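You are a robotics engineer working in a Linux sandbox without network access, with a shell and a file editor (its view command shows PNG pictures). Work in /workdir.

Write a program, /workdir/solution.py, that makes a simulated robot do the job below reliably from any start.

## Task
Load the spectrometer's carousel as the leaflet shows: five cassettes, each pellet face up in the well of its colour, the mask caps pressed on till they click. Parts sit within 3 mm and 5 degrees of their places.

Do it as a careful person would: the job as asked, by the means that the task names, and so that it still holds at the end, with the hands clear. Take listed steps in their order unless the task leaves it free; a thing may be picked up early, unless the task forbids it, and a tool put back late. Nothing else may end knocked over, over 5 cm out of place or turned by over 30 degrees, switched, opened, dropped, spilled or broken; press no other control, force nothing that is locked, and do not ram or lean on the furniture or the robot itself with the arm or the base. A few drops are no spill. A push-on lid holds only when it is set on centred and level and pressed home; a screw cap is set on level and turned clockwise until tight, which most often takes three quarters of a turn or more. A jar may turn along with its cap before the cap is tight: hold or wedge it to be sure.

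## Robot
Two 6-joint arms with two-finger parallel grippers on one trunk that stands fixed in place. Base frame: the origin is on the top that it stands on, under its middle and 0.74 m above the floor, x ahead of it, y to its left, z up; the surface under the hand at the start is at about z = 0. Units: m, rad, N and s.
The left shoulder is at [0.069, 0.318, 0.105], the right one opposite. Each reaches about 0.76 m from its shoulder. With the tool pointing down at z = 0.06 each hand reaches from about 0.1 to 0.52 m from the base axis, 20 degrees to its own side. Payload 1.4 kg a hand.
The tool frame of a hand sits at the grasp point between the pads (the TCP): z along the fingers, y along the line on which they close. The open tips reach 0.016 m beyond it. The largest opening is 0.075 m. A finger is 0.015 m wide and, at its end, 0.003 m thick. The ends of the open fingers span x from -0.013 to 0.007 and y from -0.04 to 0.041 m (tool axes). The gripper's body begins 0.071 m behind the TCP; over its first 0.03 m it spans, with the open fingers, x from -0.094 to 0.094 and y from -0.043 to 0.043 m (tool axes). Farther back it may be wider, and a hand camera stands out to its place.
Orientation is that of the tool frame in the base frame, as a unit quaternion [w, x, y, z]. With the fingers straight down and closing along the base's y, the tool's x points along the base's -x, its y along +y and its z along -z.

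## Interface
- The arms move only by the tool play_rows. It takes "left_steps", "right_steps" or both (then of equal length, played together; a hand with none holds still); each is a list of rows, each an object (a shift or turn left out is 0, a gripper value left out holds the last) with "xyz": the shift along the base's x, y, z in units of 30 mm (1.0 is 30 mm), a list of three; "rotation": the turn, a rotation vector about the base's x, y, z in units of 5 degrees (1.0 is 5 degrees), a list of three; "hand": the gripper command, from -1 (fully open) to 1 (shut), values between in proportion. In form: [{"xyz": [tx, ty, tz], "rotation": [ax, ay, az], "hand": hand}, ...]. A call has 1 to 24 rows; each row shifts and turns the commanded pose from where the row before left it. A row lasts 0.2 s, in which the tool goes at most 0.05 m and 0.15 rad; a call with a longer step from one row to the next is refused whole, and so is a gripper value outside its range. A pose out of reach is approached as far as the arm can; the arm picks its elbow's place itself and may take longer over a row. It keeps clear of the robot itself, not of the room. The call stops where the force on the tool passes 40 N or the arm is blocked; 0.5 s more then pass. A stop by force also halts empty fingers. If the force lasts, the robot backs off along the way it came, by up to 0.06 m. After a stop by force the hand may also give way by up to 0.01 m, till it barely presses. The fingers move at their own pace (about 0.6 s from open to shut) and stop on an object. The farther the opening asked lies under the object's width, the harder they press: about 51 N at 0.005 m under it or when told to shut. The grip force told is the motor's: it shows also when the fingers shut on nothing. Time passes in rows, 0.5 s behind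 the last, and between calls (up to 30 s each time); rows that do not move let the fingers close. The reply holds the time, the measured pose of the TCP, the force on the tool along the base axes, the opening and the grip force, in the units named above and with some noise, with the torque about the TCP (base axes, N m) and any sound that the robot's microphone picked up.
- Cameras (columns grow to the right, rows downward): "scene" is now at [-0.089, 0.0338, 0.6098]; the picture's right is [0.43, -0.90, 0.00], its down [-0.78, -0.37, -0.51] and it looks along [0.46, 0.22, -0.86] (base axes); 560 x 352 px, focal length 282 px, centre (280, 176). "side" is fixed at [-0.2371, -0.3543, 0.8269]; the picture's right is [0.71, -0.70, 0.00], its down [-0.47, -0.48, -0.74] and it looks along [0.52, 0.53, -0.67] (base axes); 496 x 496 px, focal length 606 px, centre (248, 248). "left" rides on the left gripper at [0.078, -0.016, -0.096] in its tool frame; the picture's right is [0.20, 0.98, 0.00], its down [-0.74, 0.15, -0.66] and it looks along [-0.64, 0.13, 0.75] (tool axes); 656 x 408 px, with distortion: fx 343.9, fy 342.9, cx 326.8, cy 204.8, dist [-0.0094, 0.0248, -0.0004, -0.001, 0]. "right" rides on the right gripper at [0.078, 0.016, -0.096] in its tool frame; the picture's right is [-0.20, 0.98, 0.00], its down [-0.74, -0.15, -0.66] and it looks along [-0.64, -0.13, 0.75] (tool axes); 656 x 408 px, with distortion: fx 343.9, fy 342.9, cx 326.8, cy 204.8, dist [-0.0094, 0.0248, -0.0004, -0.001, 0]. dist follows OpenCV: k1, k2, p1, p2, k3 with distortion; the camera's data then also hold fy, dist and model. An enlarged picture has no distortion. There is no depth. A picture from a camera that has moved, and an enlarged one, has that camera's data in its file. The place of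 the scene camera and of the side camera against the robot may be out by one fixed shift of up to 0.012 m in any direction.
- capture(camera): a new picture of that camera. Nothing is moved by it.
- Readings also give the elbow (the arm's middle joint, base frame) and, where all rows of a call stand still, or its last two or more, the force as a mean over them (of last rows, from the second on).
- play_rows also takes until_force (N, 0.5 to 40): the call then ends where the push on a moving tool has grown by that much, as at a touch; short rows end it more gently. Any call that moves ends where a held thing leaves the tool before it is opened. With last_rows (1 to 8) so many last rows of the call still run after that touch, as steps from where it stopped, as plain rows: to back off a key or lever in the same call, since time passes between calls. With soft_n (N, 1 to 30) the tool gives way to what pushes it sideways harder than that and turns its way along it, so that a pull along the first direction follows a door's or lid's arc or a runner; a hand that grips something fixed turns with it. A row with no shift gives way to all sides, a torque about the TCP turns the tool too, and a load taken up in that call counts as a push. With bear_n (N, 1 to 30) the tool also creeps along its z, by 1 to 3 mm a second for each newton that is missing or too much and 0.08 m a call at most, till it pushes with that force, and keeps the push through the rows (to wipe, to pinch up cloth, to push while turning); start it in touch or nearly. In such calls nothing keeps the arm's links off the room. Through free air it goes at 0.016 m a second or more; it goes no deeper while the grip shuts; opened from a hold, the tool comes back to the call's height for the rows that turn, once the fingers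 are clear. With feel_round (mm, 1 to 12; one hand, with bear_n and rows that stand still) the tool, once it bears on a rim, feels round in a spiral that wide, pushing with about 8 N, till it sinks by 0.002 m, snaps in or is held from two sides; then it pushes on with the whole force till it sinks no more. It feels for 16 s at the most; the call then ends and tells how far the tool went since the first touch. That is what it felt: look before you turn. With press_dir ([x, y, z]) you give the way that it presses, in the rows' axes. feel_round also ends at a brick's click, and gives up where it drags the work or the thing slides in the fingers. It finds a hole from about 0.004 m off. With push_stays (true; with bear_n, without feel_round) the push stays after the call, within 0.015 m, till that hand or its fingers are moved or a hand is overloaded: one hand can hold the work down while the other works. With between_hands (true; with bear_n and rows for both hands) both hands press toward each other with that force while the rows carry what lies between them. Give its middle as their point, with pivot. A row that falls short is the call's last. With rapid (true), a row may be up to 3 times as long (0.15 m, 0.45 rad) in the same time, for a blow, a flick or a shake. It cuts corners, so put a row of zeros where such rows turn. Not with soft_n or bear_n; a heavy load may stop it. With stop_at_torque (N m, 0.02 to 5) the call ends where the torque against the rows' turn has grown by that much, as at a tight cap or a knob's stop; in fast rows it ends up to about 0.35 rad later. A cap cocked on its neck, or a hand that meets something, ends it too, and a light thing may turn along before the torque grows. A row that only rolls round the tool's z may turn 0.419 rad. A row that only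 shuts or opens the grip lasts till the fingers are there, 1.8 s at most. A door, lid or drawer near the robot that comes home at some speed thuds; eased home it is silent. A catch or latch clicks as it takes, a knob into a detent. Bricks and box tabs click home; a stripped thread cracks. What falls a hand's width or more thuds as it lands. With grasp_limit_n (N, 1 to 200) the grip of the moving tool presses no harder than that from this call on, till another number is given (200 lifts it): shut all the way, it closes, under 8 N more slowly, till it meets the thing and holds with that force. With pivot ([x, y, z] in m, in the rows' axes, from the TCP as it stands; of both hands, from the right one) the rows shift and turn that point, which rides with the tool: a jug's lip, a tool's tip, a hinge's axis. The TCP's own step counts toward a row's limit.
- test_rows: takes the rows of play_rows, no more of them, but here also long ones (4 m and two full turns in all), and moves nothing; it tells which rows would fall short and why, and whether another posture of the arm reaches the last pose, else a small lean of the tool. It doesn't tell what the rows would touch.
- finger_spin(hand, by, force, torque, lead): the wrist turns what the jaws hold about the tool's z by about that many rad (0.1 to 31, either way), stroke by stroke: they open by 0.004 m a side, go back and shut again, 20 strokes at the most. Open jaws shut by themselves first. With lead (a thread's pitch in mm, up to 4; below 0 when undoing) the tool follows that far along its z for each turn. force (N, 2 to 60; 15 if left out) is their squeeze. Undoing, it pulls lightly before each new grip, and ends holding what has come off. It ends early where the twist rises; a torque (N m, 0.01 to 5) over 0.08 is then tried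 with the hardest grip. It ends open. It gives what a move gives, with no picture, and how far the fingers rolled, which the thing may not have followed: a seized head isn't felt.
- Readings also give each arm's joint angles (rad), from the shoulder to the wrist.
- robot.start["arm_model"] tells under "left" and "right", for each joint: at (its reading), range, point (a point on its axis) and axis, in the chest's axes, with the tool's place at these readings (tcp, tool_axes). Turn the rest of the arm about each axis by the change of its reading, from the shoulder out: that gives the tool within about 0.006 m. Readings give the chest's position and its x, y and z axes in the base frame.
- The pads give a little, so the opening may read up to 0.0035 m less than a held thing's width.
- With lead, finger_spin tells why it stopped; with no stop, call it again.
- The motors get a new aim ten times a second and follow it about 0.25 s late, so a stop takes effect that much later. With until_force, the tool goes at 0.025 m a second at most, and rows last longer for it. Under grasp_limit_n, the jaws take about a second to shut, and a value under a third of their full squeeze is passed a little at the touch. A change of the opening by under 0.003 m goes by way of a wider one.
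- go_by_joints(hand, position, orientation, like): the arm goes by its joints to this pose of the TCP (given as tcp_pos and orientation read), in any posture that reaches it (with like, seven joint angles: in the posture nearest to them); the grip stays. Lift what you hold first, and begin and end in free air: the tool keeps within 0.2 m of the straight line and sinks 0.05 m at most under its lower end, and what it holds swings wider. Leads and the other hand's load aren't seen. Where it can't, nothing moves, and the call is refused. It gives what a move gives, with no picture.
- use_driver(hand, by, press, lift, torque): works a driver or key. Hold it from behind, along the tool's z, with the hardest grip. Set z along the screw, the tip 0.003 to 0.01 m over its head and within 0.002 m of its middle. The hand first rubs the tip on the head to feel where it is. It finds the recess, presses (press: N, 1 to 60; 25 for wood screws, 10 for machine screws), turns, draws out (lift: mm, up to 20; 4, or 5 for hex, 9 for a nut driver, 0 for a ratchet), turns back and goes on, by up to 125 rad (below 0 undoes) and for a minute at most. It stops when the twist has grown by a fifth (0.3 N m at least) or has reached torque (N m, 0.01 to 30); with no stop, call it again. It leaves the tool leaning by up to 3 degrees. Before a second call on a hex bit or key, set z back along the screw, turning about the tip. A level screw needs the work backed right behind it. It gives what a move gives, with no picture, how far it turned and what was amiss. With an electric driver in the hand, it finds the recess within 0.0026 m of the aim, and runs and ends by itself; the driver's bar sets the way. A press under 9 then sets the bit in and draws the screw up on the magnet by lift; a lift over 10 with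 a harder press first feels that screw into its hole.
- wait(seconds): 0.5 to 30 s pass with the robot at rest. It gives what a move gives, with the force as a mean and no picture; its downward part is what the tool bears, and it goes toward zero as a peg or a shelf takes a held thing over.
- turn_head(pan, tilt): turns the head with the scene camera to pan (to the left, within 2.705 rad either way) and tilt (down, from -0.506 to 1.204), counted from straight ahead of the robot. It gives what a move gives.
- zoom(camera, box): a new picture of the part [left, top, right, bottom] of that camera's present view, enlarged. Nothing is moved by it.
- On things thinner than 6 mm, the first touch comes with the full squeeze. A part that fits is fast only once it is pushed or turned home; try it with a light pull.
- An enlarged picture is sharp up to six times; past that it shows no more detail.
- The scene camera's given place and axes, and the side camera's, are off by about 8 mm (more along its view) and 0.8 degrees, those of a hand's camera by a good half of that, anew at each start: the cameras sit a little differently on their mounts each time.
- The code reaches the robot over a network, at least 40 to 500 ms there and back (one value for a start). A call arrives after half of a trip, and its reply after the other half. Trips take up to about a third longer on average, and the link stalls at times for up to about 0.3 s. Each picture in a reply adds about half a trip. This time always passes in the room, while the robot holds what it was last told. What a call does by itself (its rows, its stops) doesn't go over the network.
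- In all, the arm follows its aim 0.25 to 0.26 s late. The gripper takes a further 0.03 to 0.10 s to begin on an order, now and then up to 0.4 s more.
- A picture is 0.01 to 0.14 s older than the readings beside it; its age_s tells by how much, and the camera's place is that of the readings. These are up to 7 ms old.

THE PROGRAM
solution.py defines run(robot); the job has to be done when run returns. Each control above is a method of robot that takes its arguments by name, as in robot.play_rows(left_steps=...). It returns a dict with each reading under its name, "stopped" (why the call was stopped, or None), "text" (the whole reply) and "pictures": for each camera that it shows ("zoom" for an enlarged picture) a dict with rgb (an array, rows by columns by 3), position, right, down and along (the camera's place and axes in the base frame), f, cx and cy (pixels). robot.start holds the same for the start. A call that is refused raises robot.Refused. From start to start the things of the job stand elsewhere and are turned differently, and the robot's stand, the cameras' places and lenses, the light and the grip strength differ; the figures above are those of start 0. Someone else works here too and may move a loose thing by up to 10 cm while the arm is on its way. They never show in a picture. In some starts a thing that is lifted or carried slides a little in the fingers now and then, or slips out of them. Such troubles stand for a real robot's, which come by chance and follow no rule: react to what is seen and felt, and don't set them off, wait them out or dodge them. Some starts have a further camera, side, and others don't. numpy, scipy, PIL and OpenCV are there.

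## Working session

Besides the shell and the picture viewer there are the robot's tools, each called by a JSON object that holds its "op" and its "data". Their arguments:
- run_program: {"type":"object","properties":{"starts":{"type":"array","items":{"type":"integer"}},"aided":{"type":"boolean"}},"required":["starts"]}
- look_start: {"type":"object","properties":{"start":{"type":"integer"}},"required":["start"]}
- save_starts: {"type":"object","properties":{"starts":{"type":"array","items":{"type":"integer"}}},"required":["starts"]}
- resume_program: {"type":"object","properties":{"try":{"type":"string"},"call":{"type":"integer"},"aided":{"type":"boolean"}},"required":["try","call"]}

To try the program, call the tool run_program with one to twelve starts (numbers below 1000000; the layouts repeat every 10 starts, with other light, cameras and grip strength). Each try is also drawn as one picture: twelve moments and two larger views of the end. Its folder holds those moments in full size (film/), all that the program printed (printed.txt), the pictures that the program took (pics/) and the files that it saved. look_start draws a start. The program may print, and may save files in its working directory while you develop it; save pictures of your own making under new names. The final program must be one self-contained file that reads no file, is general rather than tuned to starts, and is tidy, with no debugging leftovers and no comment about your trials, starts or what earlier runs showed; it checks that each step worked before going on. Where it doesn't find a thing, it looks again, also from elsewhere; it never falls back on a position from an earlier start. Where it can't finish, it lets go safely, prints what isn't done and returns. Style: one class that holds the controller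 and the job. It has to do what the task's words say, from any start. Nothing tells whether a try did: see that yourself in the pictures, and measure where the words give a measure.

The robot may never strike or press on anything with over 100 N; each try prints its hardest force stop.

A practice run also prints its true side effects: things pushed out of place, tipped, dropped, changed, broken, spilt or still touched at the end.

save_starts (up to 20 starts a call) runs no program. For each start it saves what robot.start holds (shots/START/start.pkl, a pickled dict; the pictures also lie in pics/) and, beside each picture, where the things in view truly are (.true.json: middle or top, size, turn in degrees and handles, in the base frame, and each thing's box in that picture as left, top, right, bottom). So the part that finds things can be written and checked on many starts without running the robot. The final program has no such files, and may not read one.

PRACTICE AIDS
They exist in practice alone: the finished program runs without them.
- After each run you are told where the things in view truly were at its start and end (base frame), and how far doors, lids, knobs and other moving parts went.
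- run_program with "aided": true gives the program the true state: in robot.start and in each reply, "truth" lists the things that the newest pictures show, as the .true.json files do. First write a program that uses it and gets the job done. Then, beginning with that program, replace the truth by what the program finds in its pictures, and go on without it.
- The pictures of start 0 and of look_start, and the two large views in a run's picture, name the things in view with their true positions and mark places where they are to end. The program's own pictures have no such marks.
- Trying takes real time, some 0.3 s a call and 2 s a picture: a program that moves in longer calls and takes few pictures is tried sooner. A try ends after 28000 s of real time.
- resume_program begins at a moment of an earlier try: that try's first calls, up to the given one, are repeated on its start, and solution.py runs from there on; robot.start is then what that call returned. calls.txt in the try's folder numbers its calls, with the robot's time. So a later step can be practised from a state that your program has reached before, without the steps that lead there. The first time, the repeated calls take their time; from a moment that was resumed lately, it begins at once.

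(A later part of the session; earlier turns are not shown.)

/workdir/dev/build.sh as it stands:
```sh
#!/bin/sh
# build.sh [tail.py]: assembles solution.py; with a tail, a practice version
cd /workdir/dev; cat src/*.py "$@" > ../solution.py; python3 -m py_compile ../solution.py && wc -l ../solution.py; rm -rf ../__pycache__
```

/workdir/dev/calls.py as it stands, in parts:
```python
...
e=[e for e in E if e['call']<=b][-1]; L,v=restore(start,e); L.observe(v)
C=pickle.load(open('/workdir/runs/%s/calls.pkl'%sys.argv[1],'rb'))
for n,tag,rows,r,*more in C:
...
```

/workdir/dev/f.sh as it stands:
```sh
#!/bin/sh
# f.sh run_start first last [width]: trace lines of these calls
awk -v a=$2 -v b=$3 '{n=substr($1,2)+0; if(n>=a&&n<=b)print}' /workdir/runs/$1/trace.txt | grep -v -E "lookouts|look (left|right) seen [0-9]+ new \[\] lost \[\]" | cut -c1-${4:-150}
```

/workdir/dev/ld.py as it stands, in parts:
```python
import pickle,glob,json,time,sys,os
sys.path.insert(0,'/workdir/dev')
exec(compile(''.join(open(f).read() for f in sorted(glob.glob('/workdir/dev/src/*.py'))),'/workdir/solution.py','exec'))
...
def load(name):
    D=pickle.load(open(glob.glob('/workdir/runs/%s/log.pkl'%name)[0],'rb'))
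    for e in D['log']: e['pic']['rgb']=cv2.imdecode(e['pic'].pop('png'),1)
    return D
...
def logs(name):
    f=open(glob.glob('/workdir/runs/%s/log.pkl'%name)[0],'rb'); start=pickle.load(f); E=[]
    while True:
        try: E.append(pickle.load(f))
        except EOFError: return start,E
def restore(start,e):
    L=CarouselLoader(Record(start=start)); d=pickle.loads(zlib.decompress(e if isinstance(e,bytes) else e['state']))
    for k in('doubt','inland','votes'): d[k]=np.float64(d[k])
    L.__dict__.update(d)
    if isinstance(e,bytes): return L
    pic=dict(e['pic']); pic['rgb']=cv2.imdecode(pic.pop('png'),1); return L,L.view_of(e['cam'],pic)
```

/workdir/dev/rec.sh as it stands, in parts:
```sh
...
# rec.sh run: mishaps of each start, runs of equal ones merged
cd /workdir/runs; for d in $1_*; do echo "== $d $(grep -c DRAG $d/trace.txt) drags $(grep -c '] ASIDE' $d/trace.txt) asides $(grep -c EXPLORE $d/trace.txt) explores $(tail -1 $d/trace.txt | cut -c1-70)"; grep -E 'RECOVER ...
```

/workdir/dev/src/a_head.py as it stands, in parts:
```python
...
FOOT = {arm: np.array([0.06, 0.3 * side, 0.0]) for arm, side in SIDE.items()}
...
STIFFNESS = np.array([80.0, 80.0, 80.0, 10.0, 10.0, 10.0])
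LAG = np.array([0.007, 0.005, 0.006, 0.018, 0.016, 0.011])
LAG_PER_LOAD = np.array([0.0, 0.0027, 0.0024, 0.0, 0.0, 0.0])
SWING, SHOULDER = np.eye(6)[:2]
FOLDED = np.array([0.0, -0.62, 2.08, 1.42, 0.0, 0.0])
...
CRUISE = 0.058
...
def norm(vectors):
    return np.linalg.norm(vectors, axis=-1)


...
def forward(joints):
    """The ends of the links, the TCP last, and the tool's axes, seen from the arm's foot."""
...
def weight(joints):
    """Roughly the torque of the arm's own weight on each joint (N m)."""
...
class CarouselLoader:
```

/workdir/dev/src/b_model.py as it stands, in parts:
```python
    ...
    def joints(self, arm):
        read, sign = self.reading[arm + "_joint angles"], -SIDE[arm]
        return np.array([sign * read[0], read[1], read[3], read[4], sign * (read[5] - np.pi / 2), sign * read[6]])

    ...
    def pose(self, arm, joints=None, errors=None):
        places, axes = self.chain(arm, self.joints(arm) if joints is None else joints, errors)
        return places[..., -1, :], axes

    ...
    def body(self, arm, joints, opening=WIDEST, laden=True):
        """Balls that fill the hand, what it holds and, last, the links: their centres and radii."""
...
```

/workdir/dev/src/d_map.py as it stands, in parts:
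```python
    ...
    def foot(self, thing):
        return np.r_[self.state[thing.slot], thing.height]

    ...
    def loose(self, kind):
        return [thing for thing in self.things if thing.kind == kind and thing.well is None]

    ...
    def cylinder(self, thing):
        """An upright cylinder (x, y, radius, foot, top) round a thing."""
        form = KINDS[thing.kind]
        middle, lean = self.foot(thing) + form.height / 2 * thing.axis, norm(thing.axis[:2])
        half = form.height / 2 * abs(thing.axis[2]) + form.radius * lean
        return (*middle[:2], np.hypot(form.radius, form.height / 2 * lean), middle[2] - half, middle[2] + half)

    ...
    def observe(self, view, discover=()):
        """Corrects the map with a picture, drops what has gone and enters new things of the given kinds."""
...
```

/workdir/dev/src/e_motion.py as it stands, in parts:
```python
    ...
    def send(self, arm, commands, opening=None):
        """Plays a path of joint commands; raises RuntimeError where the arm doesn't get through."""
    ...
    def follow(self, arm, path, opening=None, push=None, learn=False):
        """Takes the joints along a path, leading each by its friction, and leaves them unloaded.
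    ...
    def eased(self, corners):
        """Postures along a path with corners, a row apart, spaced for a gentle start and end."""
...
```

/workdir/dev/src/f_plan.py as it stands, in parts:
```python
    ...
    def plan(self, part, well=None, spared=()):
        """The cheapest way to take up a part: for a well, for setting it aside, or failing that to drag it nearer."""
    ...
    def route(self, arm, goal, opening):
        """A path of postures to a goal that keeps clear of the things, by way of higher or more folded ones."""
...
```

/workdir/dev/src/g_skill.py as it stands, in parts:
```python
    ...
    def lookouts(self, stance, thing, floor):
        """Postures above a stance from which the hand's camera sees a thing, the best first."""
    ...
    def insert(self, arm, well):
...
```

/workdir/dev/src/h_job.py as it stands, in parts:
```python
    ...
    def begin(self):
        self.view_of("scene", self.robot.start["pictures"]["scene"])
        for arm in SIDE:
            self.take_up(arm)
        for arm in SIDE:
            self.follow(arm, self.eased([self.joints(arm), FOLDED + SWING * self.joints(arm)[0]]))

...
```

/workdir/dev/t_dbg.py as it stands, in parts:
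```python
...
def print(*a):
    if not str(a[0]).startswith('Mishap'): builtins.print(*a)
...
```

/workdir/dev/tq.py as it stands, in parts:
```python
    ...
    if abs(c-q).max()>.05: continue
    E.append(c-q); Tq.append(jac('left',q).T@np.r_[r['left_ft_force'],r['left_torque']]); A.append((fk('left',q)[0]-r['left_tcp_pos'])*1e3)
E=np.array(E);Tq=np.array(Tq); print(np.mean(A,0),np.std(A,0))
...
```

View /tmp/a.png

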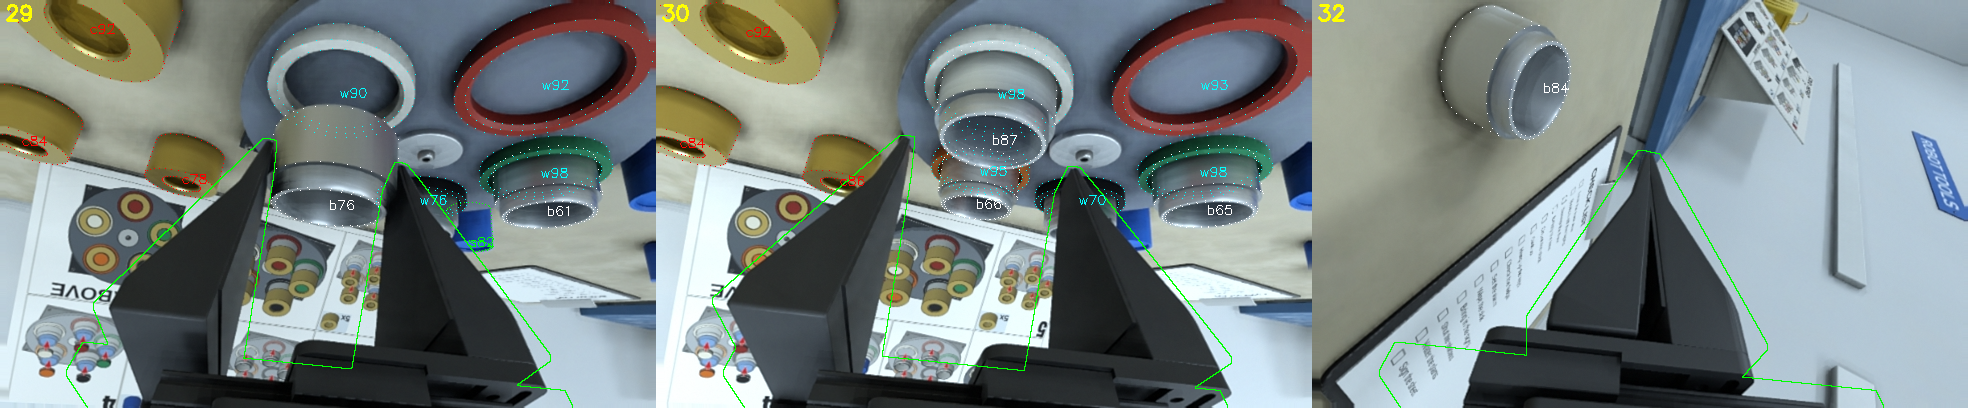

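```bash
cd /workdir/dev; export OMP_NUM_THREADS=1 OPENBLAS_NUM_THREADS=1; cat > /tmp/g.py <<'E'
import sys; sys.path.insert(0,'/workdir/dev')
from ld import *
run='014_start18'
start,E=logs(run); C={c[0]:c for c in pickle.load(open('/workdir/runs/%s/calls.pkl'%run,'rb'))}
L,v=restore(start,E[29]); L.observe(v); arm='left'
print([(t.kind[0],L.foot(t)[:2]*1e3) for t in L.things if L.foot(t)[0]>.5])
def rep(q,op=0):
    cen,rad=L.body(arm,q,op); out=[]
    for t in L.things:
        x,y,r,lo,hi=L.cylinder(t); g=np.maximum(np.hypot(cen[:,0]-x,cen[:,1]-y)-r,np.maximum(lo-cen[:,2],cen[:,2]-hi))-rad; k=g.argmin(); out.append((round(g[k]*1e3),t.kind,L.foot(t)[:2]*1e3,k-len(g)))
    k=(cen[:,2]-rad).argmin(); print('  tcp',L.pose(arm,q)[0]*1e3,'low %.0f'%((cen[k,2]-rad[k])*1e3),k-len(rad),sorted(out,key=lambda o:o[0])[:2])
part=max(L.loose('body'),key=lambda t:L.foot(t)[0]); p=L.plan(part); lo=L.lookouts(p,part,CRUISE); print('stance',np.degrees(p.joints)); rep(p.joints); rep(lo[0])
path=L.route(arm,lo[0],0)[0]; print(len(path))
for q in path[-9:]: rep(q)
for n in (139,156,178,207,222):
    L.reading=C[n][3]; print(n,np.degrees(L.joints(arm)),L.reading['left_ft_force']); rep(L.joints(arm))
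E
python3 /tmp/g.py; ls ../runs/014_start18/pics | head -3; ls ../runs/014_start18/pics | wc -l
```

```text
[('s', array([521.4, 218.6])), ('p', array([557.7, 155.6])), ('s', array([635.3, 514.8])), ('s', array([636.4, 412.7])), ('b', array([764.1, 472.4]))]
stance [  4.9  75.9  32.    5.5 -34.2  68. ]
  tcp [757.2 472.7  38.5] low 25 -31 [(-3, 'body', array([764.1, 472.4]), np.int64(-86)), (16, 'support', array([635.3, 514.8]), np.int64(-16))]
  tcp [759.8 472.3 100.6] low 74 -1 [(35, 'support', array([237.5, 322.9]), np.int64(-1)), (42, 'support', array([636.4, 412.7]), np.int64(-25))]
20
  tcp [645.8 272.7 156.1] low 102 -1 [(63, 'support', array([237.5, 322.9]), np.int64(-1)), (72, 'cap', array([162.3, 248.2]), np.int64(-1))]
  tcp [672.  295.7 152.9] low 100 -1 [(61, 'support', array([237.5, 322.9]), np.int64(-1)), (69, 'cap', array([162.3, 248.2]), np.int64(-1))]
  tcp [695.8 320.9 148. ] low 96 -1 [(57, 'support', array([237.5, 322.9]), np.int64(-1)), (66, 'cap', array([162.3, 248.2]), np.int64(-1))]
  tcp [716.5 348.3 141.6] low 93 -1 [(54, 'support', array([237.5, 322.9]), np.int64(-1)), (62, 'cap', array([162.3, 248.2]), np.int64(-1))]
  tcp [733.8 377.6 133.5] low 89 -1 [(50, 'support', array([237.5, 322.9]), np.int64(-1)), (58, 'cap', array([162.3, 248.2]), np.int64(-1))]
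  tcp [747.  408.4 123.9] low 84 -1 [(45, 'support', array([237.5, 322.9]), np.int64(-1)), (54, 'cap', array([162.3, 248.2]), np.int64(-1))]
  tcp [755.8 440.1 112.9] low 79 -1 [(40, 'support', array([237.5, 322.9]), np.int64(-1)), (49, 'cap', array([162.3, 248.2]), np.int64(-1))]
  tcp [759.  461.6 104.8] low 76 -1 [(37, 'support', array([237.5, 322.9]), np.int64(-1)), (45, 'cap', array([162.3, 248.2]), np.int64(-1))]
  tcp [759.8 472.3 100.6] low 74 -1 [(35, 'support', array([237.5, 322.9]), np.int64(-1)), (42, 'support', array([636.4, 412.7]), np.int64(-25))]
139 [  4.9  71.7  35.9   4.2 -34.1  67.7] [-9.2, -2.1, -1.8]
  tcp [754.8 472.8  63. ] low 48 -25 [(22, 'body', array([764.1, 472.4]), np.int64(-88)), (26, 'support', array([636.4, 412.7]), np.int64(-25))]
156 [  4.9  75.9  32.3   9.2 -32.5  68. ] [14.5, 0.9, -1.8]
  tcp [752.5 469.8  24.6] low 13 -31 [(-16, 'body', array([764.1, 472.4]), np.int64(-82)), (16, 'support', array([635.3, 514.8]), np.int64(-16))]
178 [16.9 65.4 22.5 32.6 17.5 14.1] [-8.9, -2.7, 1.5]
  tcp [735.3 445.  101. ] low 72 -16 [(33, 'support', array([636.4, 412.7]), np.int64(-16)), (40, 'support', array([237.5, 322.9]), np.int64(-1))]
207 [  3.2  48.3  60.1  38.8  -4.2 -25.2] [11.1, -0.1, 4.9]
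  tcp [625.8 315.4  20.1] low 3 -146 [(23, 'support', array([521.4, 218.6]), np.int64(-16)), (44, 'support', array([636.4, 412.7]), np.int64(-108))]
222 [ 33.3  74.2  26.9   9.3  30.8 -76. ] [-21.2, -14.1, 0.0]
  tcp [736.6 567.3  82. ] low 68 -23 [(29, 'support', array([635.3, 514.8]), np.int64(-23)), (32, 'support', array([237.5, 322.9]), np.int64(-1))]
000_left.json
000_left.png
000_right.json
124
```

```bash
cd /workdir/dev; cat > t_e1.py <<'E'

np.set_printoptions(precision=0,suppress=True,linewidth=200)
def run(robot):
    L=CarouselLoader(robot); L.begin(); arm='left'
    def post(e,z=.14):
        q=np.array([-.75,0,e,0,0,0.]); 
        for s in np.arange(-.5,1.5,.002):
            q[1]=s; q[3]=np.pi-.9-s-e
            if forward(q)[0][-1,2]<z: return q.copy()
    def go(joints):
        places,axes=forward(joints); sign=-1
        like=[sign*joints[0],joints[1],0.0,*joints[2:4],sign*joints[4]+np.pi/2,sign*joints[5]]
        t=L.reading['clock']
        L.reading=robot.go_by_joints(hand=arm,position=(FOOT[arm]+places[-1]).tolist(),like=[float(a) for a in like],orientation=np.roll(Rotation.from_matrix(axes).as_quat(),1).tolist())
        L.command[arm]=joints; return L.reading['clock']-t
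    def move(g):
        q=L.joints(arm); way=np.sign(g-q)*(abs(g-q)>.0012); t=go(g+way*(LAG+LAG_PER_LOAD*abs(weight(g)))); a=L.joints(arm)-g
        L.reading=robot.wait(seconds=.5); b=L.joints(arm)-g
        return '%.1fs %s%s'%(t,a[1:4]*1e3,b[1:4]*1e3)
    for e in (.8,.45,.3):
        print('arrive',e,move(post(e)))
        for d in ([0,-.01,0,-.02,0,0],[0,-.01,0,.02,0,0],[0,.01,0,-.02,0,0],[0,.01,0,.02,0,0]): print('  ',move(L.joints(arm)+d))
    print(L.reading['text'][:300])
    for z in (.05,.02,.005,-.01):
        try: print(z,move(post(.45,z)),L.reading['left_tcp_pos'],L.reading['left_ft_force'],L.reading['stopped'])
        except robot.Refused as e: print(z,e)
    move(post(.45)); print(move(FOLDED))
E
./build.sh t_e1.py
```

```text
1523 ../solution.py
```

{"op": "run_program", "data": {"starts": [18], "aided": true}}

```text
start 18: the program ran to its end; ended at 56 s after 48 calls; force stops 7, the hardest at 60 N; side effects: none; picture: runs/016_start18/film.png
truly, at the start (base frame, m): cassette body middle [0.641, 0.25, 0.016], turned -101.0 degrees; pellet support middle [0.63, 0.521, 0.02], turned -52.0 degrees; red ore pellet middle [0.309, -0.166, 0.006], turned 40.0 degrees; cassette body middle [0.316, 0.47, 0.016], turned 99.0 degrees; pellet support middle [0.414, 0.33, 0.02], turned -101.0 degrees; white ore pellet middle [0.554, 0.163, 0.006], turned 5.0 degrees; cassette body middle [0.44, 0.466, 0.016], turned -106.0 degrees; pellet support middle [0.631, 0.419, 0.02], turned 160.0 degrees; orange ore pellet middle [0.157, 0.138, 0.006], turned -121.0 degrees; cassette body middle [0.499, 0.392, 0.016], turned -58.0 degrees; pellet support middle [0.517, 0.226, 0.02], turned 103.0 degrees; black ore pellet middle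 [0.262, -0.22, 0.006], turned -10.0 degrees; cassette body middle [0.758, 0.478, 0.016], turned 167.0 degrees; pellet support middle [0.234, 0.33, 0.02], turned -135.0 degrees; green ore pellet middle [0.089, -0.054, 0.006], turned -47.0 degrees; mask cap middle [0.242, 0.085, 0.015], turned 85.0 degrees
truly, at the end (base frame, m): cassette body middle [0.641, 0.25, 0.016], turned -101.0 degrees; pellet support middle [0.63, 0.521, 0.02], turned -52.0 degrees; red ore pellet middle [0.309, -0.166, 0.006], turned 40.0 degrees; cassette body middle [0.316, 0.47, 0.016], turned 99.0 degrees; pellet support middle [0.414, 0.33, 0.02], turned -101.0 degrees; white ore pellet middle [0.554, 0.163, 0.006], turned 5.0 degrees; cassette body middle [0.44, 0.466, 0.016], turned -106.0 degrees; pellet support middle [0.631, 0.419, 0.02], turned 160.0 degrees; orange ore pellet middle [0.157, 0.138, 0.006], turned -121.0 degrees; cassette body middle [0.499, 0.392, 0.016], turned -58.0 degrees; pellet support middle [0.517, 0.226, 0.02], turned 103.0 degrees; black ore pellet middle [0.262, -0.22, 0.006], turned -10.0 degrees; cassette body middle [0.758, 0.478, 0.016], turned 167.0 degrees; pellet support middle [0.234, 0.33, 0.02], turned -135.0 degrees; green ore pellet middle [0.089, -0.054, 0.006], turned -47.0 degrees; mask cap middle [0.242, 0.085, 0.015], turned 85.0 degrees
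arrive 0.8 2.4s [-22.  40.  21.][-23.  50.  28.]
   0.8s [10. -2. 15.][11. -4.  8.]
   0.8s [ 3.  2. -4.][ 3.  2. 12.]
   0.8s [-4.  4. -7.][  4.   7. -12.]
   0.8s [ -6.  -5. -13.][-4.  0. -8.]
arrive 0.45 1.1s [-28.  -7.  79.][-49. -28.  39.]
   0.9s [ 5. 37.  6.][26. 72. 20.]
   0.8s [ 13. -19.  13.][-1. -7. 18.]
   0.9s [-4. 21. -8.][ 3. 16. -1.]
   0.8s [ 12. -44.   1.][ 12. -35.   6.]
arrive 0.3 1.3s [-95. 185.  -4.][-93. 182.   2.]
   0.8s [ 18. -21.  32.][ -3. -16.  -3.]
   0.8s [-26.  12. -10.][-26.   3.  11.]
   0.8s [12. 13. -8.][ 12.  11. -15.]
   0.8s [10. 16. -4.][11.  5.  1.]
clock: 40.5
left_tcp_pos: [0.5259, -0.1203, 0.1297]
left_orientation: [0.37, 0.333, 0.855, -0.146]
left_ft_force: [-0.4, 0.2, 2.6]
left_mean force: [-1.35, 1.26, 0.7]
left_torque: [-0.07, -0.07, -0.03]
left_opening: 0.0749
left_finger_force: 0.1
left_joint angles: [0.731, 1.005, 0.0, 0.485, 0.834, 1
0.05 1.4s [-204.   13.  250.][-193.   -3.  269.] [0.5273, -0.1227, 0.1322] [8.7, -7.2, 4.3] None
0.02 1.3s [-241.   16.  311.][-258.   13.  324.] [0.5264, -0.122, 0.1303] [8.7, -6.6, 5.6] None
0.005 1.3s [-294.   25.  333.][-290.   14.  350.] [0.5272, -0.1223, 0.1311] [2.5, -1.7, 0.8] None
-0.01 2.1s [-118.  -80.  649.][ -48. -148.  718.] [0.4828, -0.0786, -0.0042] [-26.6, 26.4, 2.5] stopped (left hand): the arm was blocked (hand on something outside); the commanded pose is now the measured one
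2.1s [ 1479. -2080.   121.][ 1479. -2082.   121.]
```

```bash
cd /workdir/runs/016_start18/film; python3 -c "
import cv2,glob,numpy as np
f=sorted(glob.glob('*.png')); im=[cv2.imread(f[k]) for k in (0,6,9)]; cv2.imwrite('/tmp/a.png',np.hstack(im)); print(im[0].shape)"
```

```text
(400, 640, 3)
```

View /tmp/a.png

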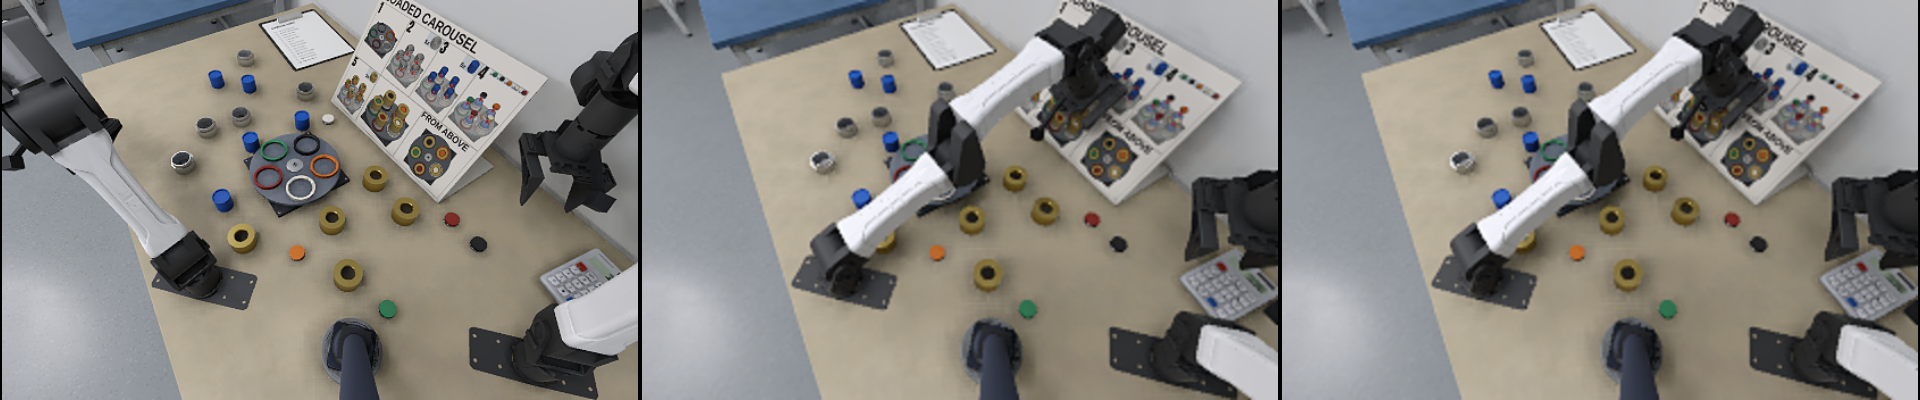

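```bash
cd /workdir/dev; python3 - <<'E'
s=open('t_e1.py').read()
s=s.replace("[-.75,0,e","[.62,0,e").replace("for z in (.05,.02,.005,-.01)","for z in (.06,.03)").replace("    print(L.reading['text'][:300])\n","")
s=s.replace("    for z in (","""    for e in (.6,.45,.3):
        g=post(e); L.follow(arm,L.eased([L.joints(arm),g])); print('rows arrive',e,(L.joints(arm)-g)*1e3); out=[]
        for k in range(3): L.send(arm,[L.command[arm]]*3); out.append((L.joints(arm)-g)[1:4]*1e3)
        print('  still',*out); out=[]
        for d in (-.02,-.04,-.06,-.08,-.06,-.04,-.02,0,.02,.04): L.send(arm,[g+d*SHOULDER]*3); out.append((L.joints(arm)-g-d*SHOULDER)[1:4]*1e3)
        print('  shoulder',*out); out=[]
        for d in (-.02,-.04,-.06,-.04,-.02,0,.02,.04): c=g+d*np.eye(6)[3]; L.send(arm,[c]*3); out.append((L.joints(arm)-c)[1:4]*1e3)
        print('  wrist',*out)
    for z in (""")
open('t_e1.py','w').write(s)
E
./build.sh t_e1.py
```

```text
1530 ../solution.py
```

{"op": "run_program", "data": {"starts": [18], "aided": true}}

```text
start 18: the program crashed; ended at 76 s after 65 calls; force stops 2, the hardest at 40 N; side effects: none; picture: runs/017_start18/film.png
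truly, at the start (base frame, m): cassette body middle [0.641, 0.25, 0.016], turned -101.0 degrees; pellet support middle [0.63, 0.521, 0.02], turned -52.0 degrees; red ore pellet middle [0.309, -0.166, 0.006], turned 40.0 degrees; cassette body middle [0.316, 0.47, 0.016], turned 99.0 degrees; pellet support middle [0.414, 0.33, 0.02], turned -101.0 degrees; white ore pellet middle [0.554, 0.163, 0.006], turned 5.0 degrees; cassette body middle [0.44, 0.466, 0.016], turned -106.0 degrees; pellet support middle [0.631, 0.419, 0.02], turned 160.0 degrees; orange ore pellet middle [0.157, 0.138, 0.006], turned -121.0 degrees; cassette body middle [0.499, 0.392, 0.016], turned -58.0 degrees; pellet support middle [0.517, 0.226, 0.02], turned 103.0 degrees; black ore pellet middle [0.262, -0.22, 0.006], turned -10.0 degrees; cassette body middle [0.758, 0.478, 0.016], turned 167.0 degrees; pellet support middle [0.234, 0.33, 0.02], turned -135.0 degrees; green ore pellet middle [0.089, -0.054, 0.006], turned -47.0 degrees; mask cap middle [0.242, 0.085, 0.015], turned 85.0 degrees
truly, at the end (base frame, m): cassette body middle [0.641, 0.25, 0.016], turned -101.0 degrees; pellet support middle [0.63, 0.521, 0.02], turned -52.0 degrees; red ore pellet middle [0.309, -0.166, 0.006], turned 40.0 degrees; cassette body middle [0.316, 0.47, 0.016], turned 99.0 degrees; pellet support middle [0.414, 0.33, 0.02], turned -101.0 degrees; white ore pellet middle [0.554, 0.163, 0.006], turned 5.0 degrees; cassette body middle [0.44, 0.466, 0.016], turned -106.0 degrees; pellet support middle [0.631, 0.419, 0.02], turned 160.0 degrees; orange ore pellet middle [0.157, 0.138, 0.006], turned -121.0 degrees; cassette body middle [0.499, 0.392, 0.016], turned -58.0 degrees; pellet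 support middle [0.517, 0.226, 0.02], turned 103.0 degrees; black ore pellet middle [0.262, -0.22, 0.006], turned -10.0 degrees; cassette body middle [0.758, 0.478, 0.016], turned 167.0 degrees; pellet support middle [0.234, 0.33, 0.02], turned -135.0 degrees; green ore pellet middle [0.089, -0.054, 0.006], turned -47.0 degrees; mask cap middle [0.242, 0.085, 0.015], turned 85.0 degrees
arrive 0.8 1.9s [17.  3. 13.][ 11.  15. -14.]
   0.9s [  9. -14.   3.][  5. -10.  -7.]
   0.8s [ 3.  8. -7.][ 2.  3. 13.]
   0.8s [ 0. 12.  2.][ 9. 12.  2.]
   0.8s [ 5. -5. -6.][ 5. -3. -6.]
arrive 0.45 1.1s [ -9.  14. -36.][ 7. 19.  0.]
   0.8s [19.  2. 20.][-14.  -1. -13.]
   0.8s [-1. 17.  3.][-24.  22.  -9.]
   0.8s [ 4.  9. -8.][  6.  20. -26.]
   0.8s [ 4.  8. -6.][ 4.  7. -2.]
arrive 0.3 1.4s [ -3. 201. -25.][ -3. 213. -39.]
   0.8s [ 7. -7. 12.][-14.   2. -13.]
   0.8s [ 6.  0. -8.][ 3.  0. -1.]
   0.9s [-8. 35. -9.][  2.  35. -13.]
   0.8s [ 1.  3. -6.][22.  5. 15.]
rows arrive 0.6 [-2. 10. -1.  4. -2. -5.]
  still [10. -1.  4.] [10. -1.  4.] [10. -1.  4.]
  shoulder [ 25. -15.  10.] [38. -1. 10.] [51. -7. 10.] [ 52. -14.  11.] [23. -7. 10.] [ 5. -3.  8.] [-14. -14.  10.] [-16. -12.   4.] [-17.   7.  -3.] [-32.  30. -15.]
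  wrist [15. -5. 12.] [ 15. -40.  27.] [ 15. -26.  21.] [19.  0. -6.] [ 20.   0. -21.] [ 17.  34. -29.] [ 12.  18. -21.] [ 19.  21. -32.]
rows arrive 0.45 [  1. -26.   6. -19.  -2.  -3.]
  still [-17.  56.  -5.] [-16.  56.  -5.] [-16.  56.  -5.]
Traceback (most recent call last):
  File "solution.py", line 1523, in run
    for d in (-.02,-.04,-.06,-.08,-.06,-.04,-.02,0,.02,.04): L.send(arm,[g+d*SHOULDER]*3); out.append((L.joints(arm)-g-d*SHOULDER)[1:4]*1e3)
                                                             ~~~~~~^^^^^^^^^^^^^^^^^^^^^^
  File "solution.py", line 821, in send
    raise RuntimeError(f"the {arm} arm stopped: {trouble}")
RuntimeError: the left arm stopped: stopped in row 2 (left hand): the force on the tool passed its limit at 40 N (the readings are from after the stop); the commanded pose is now the measured one
```

```bash
cd /workdir/dev; cat > t_e1.py <<'E'

import pickle
def run(robot):
    L=CarouselLoader(robot); L.begin(); arm='left'; R=[]
    def post(e,z=.16):
        q=np.array([.62,0,e,0,0,0.]); 
        for s in np.arange(-.5,1.5,.002):
            q[1]=s; q[3]=np.pi-.9-s-e
            if forward(q)[0][-1,2]<z: return q.copy()
    for e in (1.6,1.0,.7,.55):
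        g=post(e)
        try:
            L.follow(arm,L.eased([L.joints(arm),g]))
            for j in (3,2,1):
                for d in (0,-.02,-.04,-.06,-.04,-.02,0,.02,.04,.06,.04,.02,0):
                    c=g+d*np.eye(6)[j]; L.send(arm,[c]*4); R.append((e,j,c,{k:v for k,v in L.reading.items() if k not in('pictures','truth')}))
        except RuntimeError as x: print(e,j,d,str(x)[:80])
    pickle.dump(R,open('R.pkl','wb'))
E
./build.sh t_e1.py
```

```text
1514 ../solution.py
```

{"op": "run_program", "data": {"starts": [18], "aided": true}}

```text
start 18: the program ran to its end; ended at 236 s after 166 calls; force stops 0; side effects: none; picture: runs/018_start18/film.png
truly, at the start (base frame, m): cassette body middle [0.641, 0.25, 0.016], turned -101.0 degrees; pellet support middle [0.63, 0.521, 0.02], turned -52.0 degrees; red ore pellet middle [0.309, -0.166, 0.006], turned 40.0 degrees; cassette body middle [0.316, 0.47, 0.016], turned 99.0 degrees; pellet support middle [0.414, 0.33, 0.02], turned -101.0 degrees; white ore pellet middle [0.554, 0.163, 0.006], turned 5.0 degrees; cassette body middle [0.44, 0.466, 0.016], turned -106.0 degrees; pellet support middle [0.631, 0.419, 0.02], turned 160.0 degrees; orange ore pellet middle [0.157, 0.138, 0.006], turned -121.0 degrees; cassette body middle [0.499, 0.392, 0.016], turned -58.0 degrees; pellet support middle [0.517, 0.226, 0.02], turned 103.0 degrees; black ore pellet middle [0.262, -0.22, 0.006], turned -10.0 degrees; cassette body middle [0.758, 0.478, 0.016], turned 167.0 degrees; pellet support middle [0.234, 0.33, 0.02], turned -135.0 degrees; green ore pellet middle [0.089, -0.054, 0.006], turned -47.0 degrees; mask cap middle [0.242, 0.085, 0.015], turned 85.0 degrees
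truly, at the end (base frame, m): cassette body middle [0.641, 0.25, 0.016], turned -101.0 degrees; pellet support middle [0.63, 0.521, 0.02], turned -52.0 degrees; red ore pellet middle [0.309, -0.166, 0.006], turned 40.0 degrees; cassette body middle [0.316, 0.47, 0.016], turned 99.0 degrees; pellet support middle [0.414, 0.33, 0.02], turned -101.0 degrees; white ore pellet middle [0.554, 0.163, 0.006], turned 5.0 degrees; cassette body middle [0.44, 0.466, 0.016], turned -106.0 degrees; pellet support middle [0.631, 0.419, 0.02], turned 160.0 degrees; orange ore pellet middle [0.157, 0.138, 0.006], turned -121.0 degrees; cassette body middle [0.499, 0.392, 0.016], turned -58.0 degrees; pellet support middle [0.517, 0.226, 0.02], turned 103.0 degrees; black ore pellet middle [0.262, -0.22, 0.006], turned -10.0 degrees; cassette body middle [0.758, 0.478, 0.016], turned 167.0 degrees; pellet support middle [0.234, 0.33, 0.02], turned -135.0 degrees; green ore pellet middle [0.089, -0.054, 0.006], turned -47.0 degrees; mask cap middle [0.242, 0.085, 0.015], turned 85.0 degrees
```

```bash
cd /workdir/dev; export OMP_NUM_THREADS=1 OPENBLAS_NUM_THREADS=1; cat > /tmp/r.py <<'E'
import sys; sys.path.insert(0,'/workdir/dev')
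from ld import *
np.set_printoptions(precision=0,linewidth=250)
R=pickle.load(open('/workdir/runs/018_start18/R.pkl','rb')); start=pickle.load(open('/workdir/runs/014_start18/log.pkl','rb')); L=CarouselLoader(Record(start=start)); arm='left'
rows={}
for e,j,c,r in R:
    L.reading=r; q=L.joints(arm); P,A=forward(q+1e-5*np.eye(7,6)); Jv=(P[:6,-1]-P[6,-1]).T/1e-5; Jw=Rotation.from_matrix(A[:6]@A[6].T).as_rotvec().T/1e-5
    tau=Jv.T@np.array(r['left_mean force'])+Jw.T@np.array(r['left_torque'])
    rows.setdefault((e,j),[]).append(np.r_[(q-c)[1:4]*1e3,(tau/STIFFNESS)[1:4]*1e3,norm(np.array(r['left_mean force']))])
for k,v in rows.items():
    v=np.array(v); print(k)
    for n,i in(('s',0),('e',1),('w',2)): print('  ',n,' '.join('%4d'%x for x in v[:,i]),' | tau/K',' '.join('%4d'%x for x in v[:,i+3]))
    print('   F',' '.join('%4d'%x for x in v[:,6]))
E
python3 /tmp/r.py
```

```text
(1.6, 3)
   s    3    3    3    3    3    3    3    3    3    3    3    3    3  | tau/K    0   -4    9    3    4    5   -1    0    6    4   -1   -2   -2
   e    0    2    0    0    0    0    0    0    0    0    0    0    0  | tau/K   -6   -7   14    4    6    5   -7   -3    8    9   -3   -4   -4
   w    6   12   28   22    0  -12  -21  -17  -13  -13    4   13   16  | tau/K  -37  -30   74   25   32   16  -46  -33   30   42  -16  -19  -16
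   F    2    1    2    0    1    1    1    1    1    2    0    1    1
(1.6, 2)
   s    3    3    3    3    1    1    3    3    3    3    3    1    1  | tau/K   -1   14   15   18    1  -11  -14  -13  -13   -9    3   18   19
   e    0   20   24   26    6   -4  -15  -11   -5   -9   10   30   29  | tau/K   -2   22   24   28   -4  -25  -27  -28  -26  -20    1   27   29
   w   14   12    9    9    7    7    7    6    6    2    2    2    2  | tau/K  -10  110  123  140  -32 -129 -139 -143 -124 -102    4  125  138
   F    0    4    4    5    2    5    5    6    5    4    0    5    5
(1.6, 1)
   s    1   21   25   26    8  -11  -19  -15  -16  -20   -2   17   30  | tau/K   18   17   15   16   17   10   11   13   17    9   18   16   18
   e   27   20   18   16   18   18   20   20   18   18   16   14   10  | tau/K   29   12    8    6   22   23   33   35   42   30   34   18    8
   w    2    4    4    6    4    2    0    0   -2   -2    0    0    0  | tau/K  139   35    9   -1   98  127  187  195  226  175  169   69    4
   F    5    2    2    3    3    5    7    8    9    7    7    3    3
(1.0, 3)
   s    1    1    1    1    3    3    3    3    1    1    1    1    1  | tau/K   18   14   10    6   -8   -7   -6   -5    0   -2   12    0   19
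   e    8    6    4    6    4    4    4    4    4    4    6    4    6  | tau/K   28   20   14    9  -18  -17  -13  -11   -6  -11   17   -4   29
   w   -1   18   23   18   -1  -21  -25  -24  -22  -22   -1   13   26  | tau/K  162  123   85   61 -122 -120  -94  -84  -57  -93  101  -34  181
   F    7    4    3    2    5    5    3    3    2    4    4    1    7
(1.0, 2)
   s    1    1   -1   -3    0    0    1    3    5    5    3    1    1  | tau/K   20   17   26   25  -17  -18  -11  -17  -14  -18    1   20   21
   e    6   22   16    6   -4  -10   -9   -2    4  -13    8    8   10  | tau/K   30   25   38   39  -30  -30  -17  -32  -28  -32   -1   28   31
   w   26    9    7    5    3    3    2    3    2    0    0   -1   -1  | tau/K  184  152  228  236 -192 -187 -100 -202 -181 -200  -12  159  182
   F    7    5    9   10    8    8    4    9    8    8    1    6    7
(1.0, 1)
   s    1   20   40   28    8   -9  -29  -28  -27  -24   -4   13   26  | tau/K   11   12   17   -1  -12  -12  -15   11   11   22   16   19  -12
   e   10    6    4    2    4    4    8   14   14   18    0    2    2  | tau/K   15    5    3  -22  -28  -15   -9   31   29   45   27   24  -38
   w   -1    0    2    3    3    0   -1   -2   -4   -6    0    0    3  | tau/K   81    2  -35 -185 -186  -80  -19  216  202  289  168  129 -268
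   F    3    2    4    9    8    3    2   10    9   13    7    5   12
(0.7, 3)
   s   -6   -4   -2   -4    0    0   -4    0    0    0   -2   -2    0  | tau/K   31   18    4   12  -23  -15   25   -8  -14    2   17   10   -8
   e   17   10    7    3    2    7   16   10   12   16   21   16   12  | tau/K   43   24    5   17  -31  -23   33  -15  -24   -2   21   13  -14
   w   -7   12   17   19    4  -13  -14  -28  -29  -25   -6   13    8  | tau/K  285  164   40  124 -209 -168  218 -123 -183  -37  127   90 -102
   F   12    6    1    4    9    7    9    5    7    1    5    3    4
(0.7, 2)
   s    0   -7   -4  -11   -7   -7   -4   -2    4    6    2   -4   -6  | tau/K   -7   29   -1   26   12    2  -10    3  -20   -3   29   16   30
   e   12   30   26   49   26    8  -13    4  -10   -3   21  -10    9  | tau/K  -11   38   -5   31   16    5   -9    8  -27   -7   36   28   43
   w    8    1   -3   -8   -7   -7   -3   -3    1    1    0    3    1  | tau/K  -76  252  -49  192  112   42  -56   66 -184  -64  223  211  300
   F    3   10    2    8    4    2    2    3    8    2    9    9   13
(0.7, 1)
   s   -6   12   33   45   27    7  -12  -17  -28  -22    0   17   39  | tau/K   30   23    4   15    5   15   -4   22    0   29    7   24   10
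   e    9    5   -2   -4   -4    0    2    9   17   12    0    2   -5  | tau/K   43   27   -9    1   -4   18    0   40   11   49   10   25   -1
   w    1    3    6    8    6    5    3   -3   -5   -5    1    1    5  | tau/K  296  163 -118  -62  -67  119   28  302  118  359   73  139  -68
   F   13    7    6    5    4    4    1   13    6   16    3    5    4
(0.55, 3)
   s   41   42   27   32   37   27   18   25   18   28   18   18    7  | tau/K    6    0   25    7  -16   18   24   -2    4  -19   25   25   24
   e   -9  -19  -23  -21  -16   -4   -9  -12  -18    3   13   10  -12  | tau/K   -8  -15   25    0  -33   12   24  -10    0  -38   23   23   29
   w   20   21   26   32   13   -4    1   -9    1   -4    3   23   26  | tau/K -124 -171  151  -39 -297   44  151 -108  -31 -336  122  128  204
   F    7    9    6    3   14    2    6    4    1   15    5    4    8
(0.55, 2)
   s    7   14    6   -4    2   14   20   20   25   25   21    4    9  | tau/K   19   -8   18   14   -5    8  -12    1  -16    4    5   29    6
   e  -14   -3   21    8   -7   20    0   14    2  -13    9    0    3  | tau/K   25  -15   17   18   -7    1  -26   -9  -33   -4   -6   34    2
   w   26   17    5    0    1   -3    1   -1    3    3    1    1   10  | tau/K  194 -136  105  143  -64  -31 -230 -117 -285  -76  -96  237   -2
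   F    8    6    4    6    2    2   10    6   13    4    5   10    1
(0.55, 1)
   s    9   27   35   34   13   -5  -16  -31  -39  -24   -9    1   28  | tau/K   -3   -2   26    0    3    2    6  -12   -1    2   12   20  -10
   e    3    3   -4  -19    7  -12    3   13   27   13   20    0    9  | tau/K   -8  -16   20  -16   -3    4   14   -7   11   11   17   27  -26
   w   10    8    1   17    3    6   -1   -3   -8   -7  -10   -3    3  | tau/K  -83 -173   85 -187  -60   40  130   -9  134  122  126  198 -251
   F    4    8    4    9    3    1    6    1    7    5    5    8   12
```

```bash
cd /workdir/runs; for s in 11 12 14 16 17; do echo == $s; grep -E "DRAG|dragged|RECOVER.*(stroke|short)" 014_start$s/trace.txt | sed -E 's/cost //; s/open 0 //; s/RECOVER RuntimeError://' | awk '/DRAG/{if(l)print l; l=$0; next}{sub(/^\[[^]]*\] */,""); l=l " => " $0}END{print l}' | sed -E 's/ +/ /g; s/DRAG left//; s/stroke \[[^]]*\]//' | cut -c1-170; done
```

```text
== 11
[147 v27]  body[818.7 409.1] 20.4 lean 1.25 q [ 12. 85. 21. 2. 2. -88.]  truth[820. 413. 16.] tilt 0 => dragged truth[791. 417. 16.] tilt 0
[158 v28]  body[791.4 414.8] 19.2 lean 1.05 q [ 13. 78. 25. 17. 2. -87.]  truth[791. 417. 16.] tilt 0 => the left arm stopped: it fell short
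[167 v29]  body[791.2 413.2] 19.7 lean 1.20 q [ 14. 74. 42. -4. 9. -85.]  truth[791. 417. 16.] tilt 0 => dragged truth[764. 413. 16.] tilt 0
[178 v30]  body[763.5 408.7] 19.1 lean 1.05 q [ 14. 66. 49. 5. 9. -83.]  truth[764. 413. 16.] tilt 0 => dragged truth[739. 408. 16.] tilt 0
[185 v31]  body[736.1 404.3] 19.0 lean 1.05 q [ 16. 60. 61. 0. 15. -79.]  truth[739. 408. 16.] tilt 0 => dragged truth[719. 403. 16.] tilt 0
[193 v32]  body[710.9 399.6] 19.0 lean 1.05 q [ 19. 59. 61. 4. 27. -71.]  truth[719. 403. 16.] tilt 0 => dragged truth[707. 401. 16.] tilt 0
[204 v34]  body[706.6 397. ] 19.0 lean 1.05 q [ 20. 62. 55. 10. 33. -66.]  truth[707. 401. 16.] tilt 0 => dragged truth[699. 400. 16.] tilt 0
[423 v61]  support[785.4 563.8] 20.0 lean 1.30 q [19. 83. 26. -4. 9. 94.]  truth[788. 568. 20.] tilt 0 => dragged truth[750. 554. 20.] tilt 0
[434 v62]  support[759.4 554.2] 19.1 lean 1.05 q [19. 78. 25. 18. 8. 96.]  truth[750. 554. 20.] tilt 0 => dragged truth[714. 543. 20.] tilt 0
== 12
[193 v37]  body[688. 567.4] 19.0 lean 1.05 q [ 30. 66. 50. 8. 20. -77.]  truth[691. 564. 16.] tilt 0 => dragged truth[672. 557. 16.] tilt 0
[248 v44]  body[665.1 681.6] 19.5 lean 1.05 q [ 35. 68. 47. 7. 1. -89.]  
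[258 v47]  body[698. 644.3] 19.0 lean 1.05 q [23. 73. 36. 12. -6. 87.]  
[444 v73]  support[818.5 389.2] 20.5 lean 1.35 q [ 8. 85. 26. -7. -6. -92.]  truth[822. 387. 20.] tilt 0 => dragged truth[785. 382. 20.] tilt 0
[451 v74]  support[791.3 386.3] 19.3 lean 1.10 q [ 6. 74. 34. 11. -12. -96.]  truth[785. 382. 20.] tilt 0 => dragged truth[749. 378. 20.] tilt 0 => left hand would fall s
== 14
[166 v36]  body[750.2 469.8] 19.5 lean 1.05 q [ 20. 62. 59. -2. 10. -87.]  truth[743. 470. 16.] tilt 0 => dragged truth[724. 465. 16.] tilt 0
[186 v40]  body[773.6 324.1] 19.1 lean 1.05 q [-2. 60. 61. -4. -3. 85.]  
== 16
[164 v34]  body[644.3 683.5] 19.0 lean 1.05 q [ 40. 65. 52. 7. 16. -80.]  truth[634. 678. 16.] tilt 0 => dragged truth[615. 666. 16.] tilt 0
[177 v36]  body[625.8 670.6] 19.0 lean 1.05 q [ 43. 65. 51. 11. 28. -72.]  truth[615. 666. 16.] tilt 0 => dragged truth[599. 655. 16.] tilt 0 => left hand would fall shor
== 17
[138 v27]  body[768.3 443.7] 19.0 lean 1.05 q [ 7. 73. 36. 11. -8. 86.]  truth[770. 451. 16.] tilt 0 => dragged truth[759. 449. 16.] tilt 0
[145 v28]  body[741.5 438.2] 19.0 lean 1.05 q [ 5. 65. 52. 4. -15. 82.]  truth[759. 449. 16.] tilt 0 => dragged truth[752. 449. 16.] tilt 0
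[153 v29]  body[730.6 435.1] 19.0 lean 1.05 q [ 4. 65. 52. 6. -21. 78.]  truth[752. 449. 16.] tilt 0 => dragged truth[745. 450. 16.] tilt 0
[160 v30]  body[723. 436.5] 19.0 lean 1.05 q [ 20. 60. 62. -1. 18. -79.]  truth[745. 450. 16.] tilt 0 => dragged truth[739. 447. 16.] tilt 0
[168 v31]  body[714.7 437. ] 19.0 lean 1.05 q [ 22. 60. 60. 2. 24. -75.]  truth[739. 447. 16.] tilt 0 => dragged truth[725. 443. 16.] tilt 0
[176 v32]  body[711.5 435.1] 19.0 lean 1.05 q [ 22. 60. 62. 1. 24. -75.]  truth[725. 443. 16.] tilt 0 => dragged truth[705. 437. 16.] tilt 0
```

```bash
cd /workdir/dev; ./f.sh 014_start14 440 448 230| uniq -f2 | head -12; echo; ./f.sh 014_start17 405 431 230 | grep -v -E "settle|entered|seated|check off|hold df|held w"| awk '!s[$0]++' | head -12; echo; ./f.sh 014_start16 492 560 260 | awk '!s[$0]++' | head -16
```

```text
[440 v72]   entered [-0.8 -0.6 21.2] (mouth 28)
[442 v72]   seated [ 0.2 -1.3  1.2] snap False F [3.2, 0.7, 1.5] truth[314. 250.  47.] tilt 0
[446 v73]   check off [-0.8 -0.8] lean [-0.1  0.2] q 0.91 truth[314. 250.  46.] tilt 0
[446 v73] PICK left black pellet[-111.1  -34.3] cost 5.5 lean 0.70 open 45 q [-128.    8.  123.   16.  -28.  -45.] ASIDE
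[446 v73] RECOVER RuntimeError: the left arm has no free way
[447 v73] PICK left black pellet[-111.1  -34.3] cost 6.1 lean 0.80 open 45 q [-128.    3.  133.    1.  -25.  -33.] ASIDE
[447 v73] RECOVER RuntimeError: the left arm has no free way
[447 v73] PICK left black pellet[-111.1  -34.3] cost 6.2 lean 0.70 open 45 q [-131.   15.  112.   34.  -36.  -70.] ASIDE
[447 v73] RECOVER RuntimeError: the left arm has no free way
[447 v73] PICK right black pellet[-111.1  -34.3] cost 6.7 lean 0.50 open 45 q [123.  -4. 134.  22.  -2.   2.] ASIDE
[447 v73] RECOVER RuntimeError: the right arm has no free way
[447 v73] PICK right black pellet[-111.1  -34.3] cost 7.2 lean 0.40 open 45 q [125.   1. 127.  31.   6.  23.] ASIDE

[413 v63] PICK left green pellet[-124.6    0. ] cost 1.2 lean 0.50 open 45 q [-128.    9.  119.   35.  -22.  -52.]
[413 v63] RECOVER RuntimeError: the left arm has no free way
[413 v63] PICK left green pellet[-124.6    0. ] cost 1.9 lean 0.50 open 45 q [-126.    5.  125.   26.  -14.  -30.]
[413 v63] PICK left green pellet[-124.6    0. ] cost 3.1 lean 0.60 open 45 q [-126.    0.  133.   15.  -12.  -19.]
[413 v63] PICK left green pellet[-124.6    0. ] cost 3.8 lean 0.60 open 45 q [-133.   19.  107.   54.  -33.  -90.]
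[413 v63] PICK left green pellet[-124.6    0. ] cost 4.2 lean 0.50 open 45 q [-129.   12.  116.   41.  -25.  -63.]
[413 v63] PICK left green pellet[-124.6    0. ] cost 4.3 lean 0.50 open 45 q [-129.   24.   99.   67.  -25. -109.]
[413 v63] PICK left green pellet[-124.6    0. ] cost 5.0 lean 0.50 open 45 q [-127.    7.  122.   30.  -18.  -41.]
[413 v63] PICK left green pellet[-124.6    0. ] cost 5.1 lean 0.80 open 45 q [-125.   -7.  146.   -5.   -8.   -9.] ASIDE
[413 v63] PICK left green pellet[-124.6    0. ] cost 5.8 lean 0.80 open 45 q [-132.   -3.  141.    4.  -26.  -30.] ASIDE
[413 v63] PICK left green pellet[-124.6    0. ] cost 6.1 lean 0.60 open 45 q [-132.   15.  113.   46.  -32.  -78.]
[413 v63] PICK left green pellet[-124.6    0. ] cost 6.6 lean 0.60 open 45 q [-124.   -1.  134.   13.   -5.   -9.]

[492 v75]   entered [-0.2  0.3 22.8] (mouth 28)
[494 v75]   seated [-0.4 -2.   0.5] snap False F [-2.7, 1.4, -1.2] truth[301. 240.  46.] tilt 1
[498 v76]   check off [-0.8 -0.4] lean [-0.1  0.1] q 0.94 truth[301. 240.  46.] tilt 0
[498 v76] PICK left black pellet[127.2 355.7] cost 6.7 lean 0.10 open 45 q [ 57. -26. 150.  65.   3. -31.] ASIDE
[501 v76] RECOVER RuntimeError: left hand would fall short: row 22 (row 22: the arm would meet the robot's body; short by 0.057 m and 0.0 rad; no clear posture reaches the last pose from here)
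[502 v76] PICK left black pellet[127.2 355.7] cost 7.4 lean 0.50 open 45 q [ 49.   5. 137.  70.   4.  -8.] ASIDE
[505 v76] RECOVER RuntimeError: left hand would fall short: row 18 (row 18: the arm would meet the robot's body; short by 0.044 m and 0.017 rad; no clear posture reaches the last pose from here)
[505 v76] PICK left black pellet[127.2 355.7] cost 8.2 lean 0.50 open 45 q [ -3.  -3. 145.  68. -13.  25.] ASIDE
[508 v76] RECOVER RuntimeError: left hand would fall short: row 10, 11, 12 (row 10: the arm would meet the robot's body; short by 0.016 m and 0.07 rad; no clear posture reaches the last pose from here; it does with the
[508 v76] PICK left black pellet[127.2 355.7] cost 8.8 lean 0.10 open 45 q [ 15. -28. 151.  65.  -3.  36.] ASIDE
[508 v76] RECOVER RuntimeError: the left arm has no free way
[508 v76] PICK left black pellet[127.2 355.7] cost 9.1 lean 0.30 open 45 q [ 58. -11. 144.  66.   6. -20.] ASIDE
[511 v76] RECOVER RuntimeError: left hand would fall short: row 19, 20, 21 (row 19: the arm would meet the robot's body; short by 0.009 m and 0.087 rad; no clear posture reaches the last pose from here)
[511 v76] PICK left black pellet[127.2 355.7] cost 9.9 lean 0.60 open 45 q [ 44.  12. 133.  72.   2.  -4.] ASIDE
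[514 v76] RECOVER RuntimeError: left hand would fall short: row 15 (row 15: the arm would meet the robot's body; short by 0.018 m and 0.192 rad; no clear posture reaches the last pose from here)
[514 v76] PICK left black pellet[127.2 355.7] cost 10.0 lean 0.30 open 45 q [ 73. -17. 149.  66.   9. -34.] ASIDE
```

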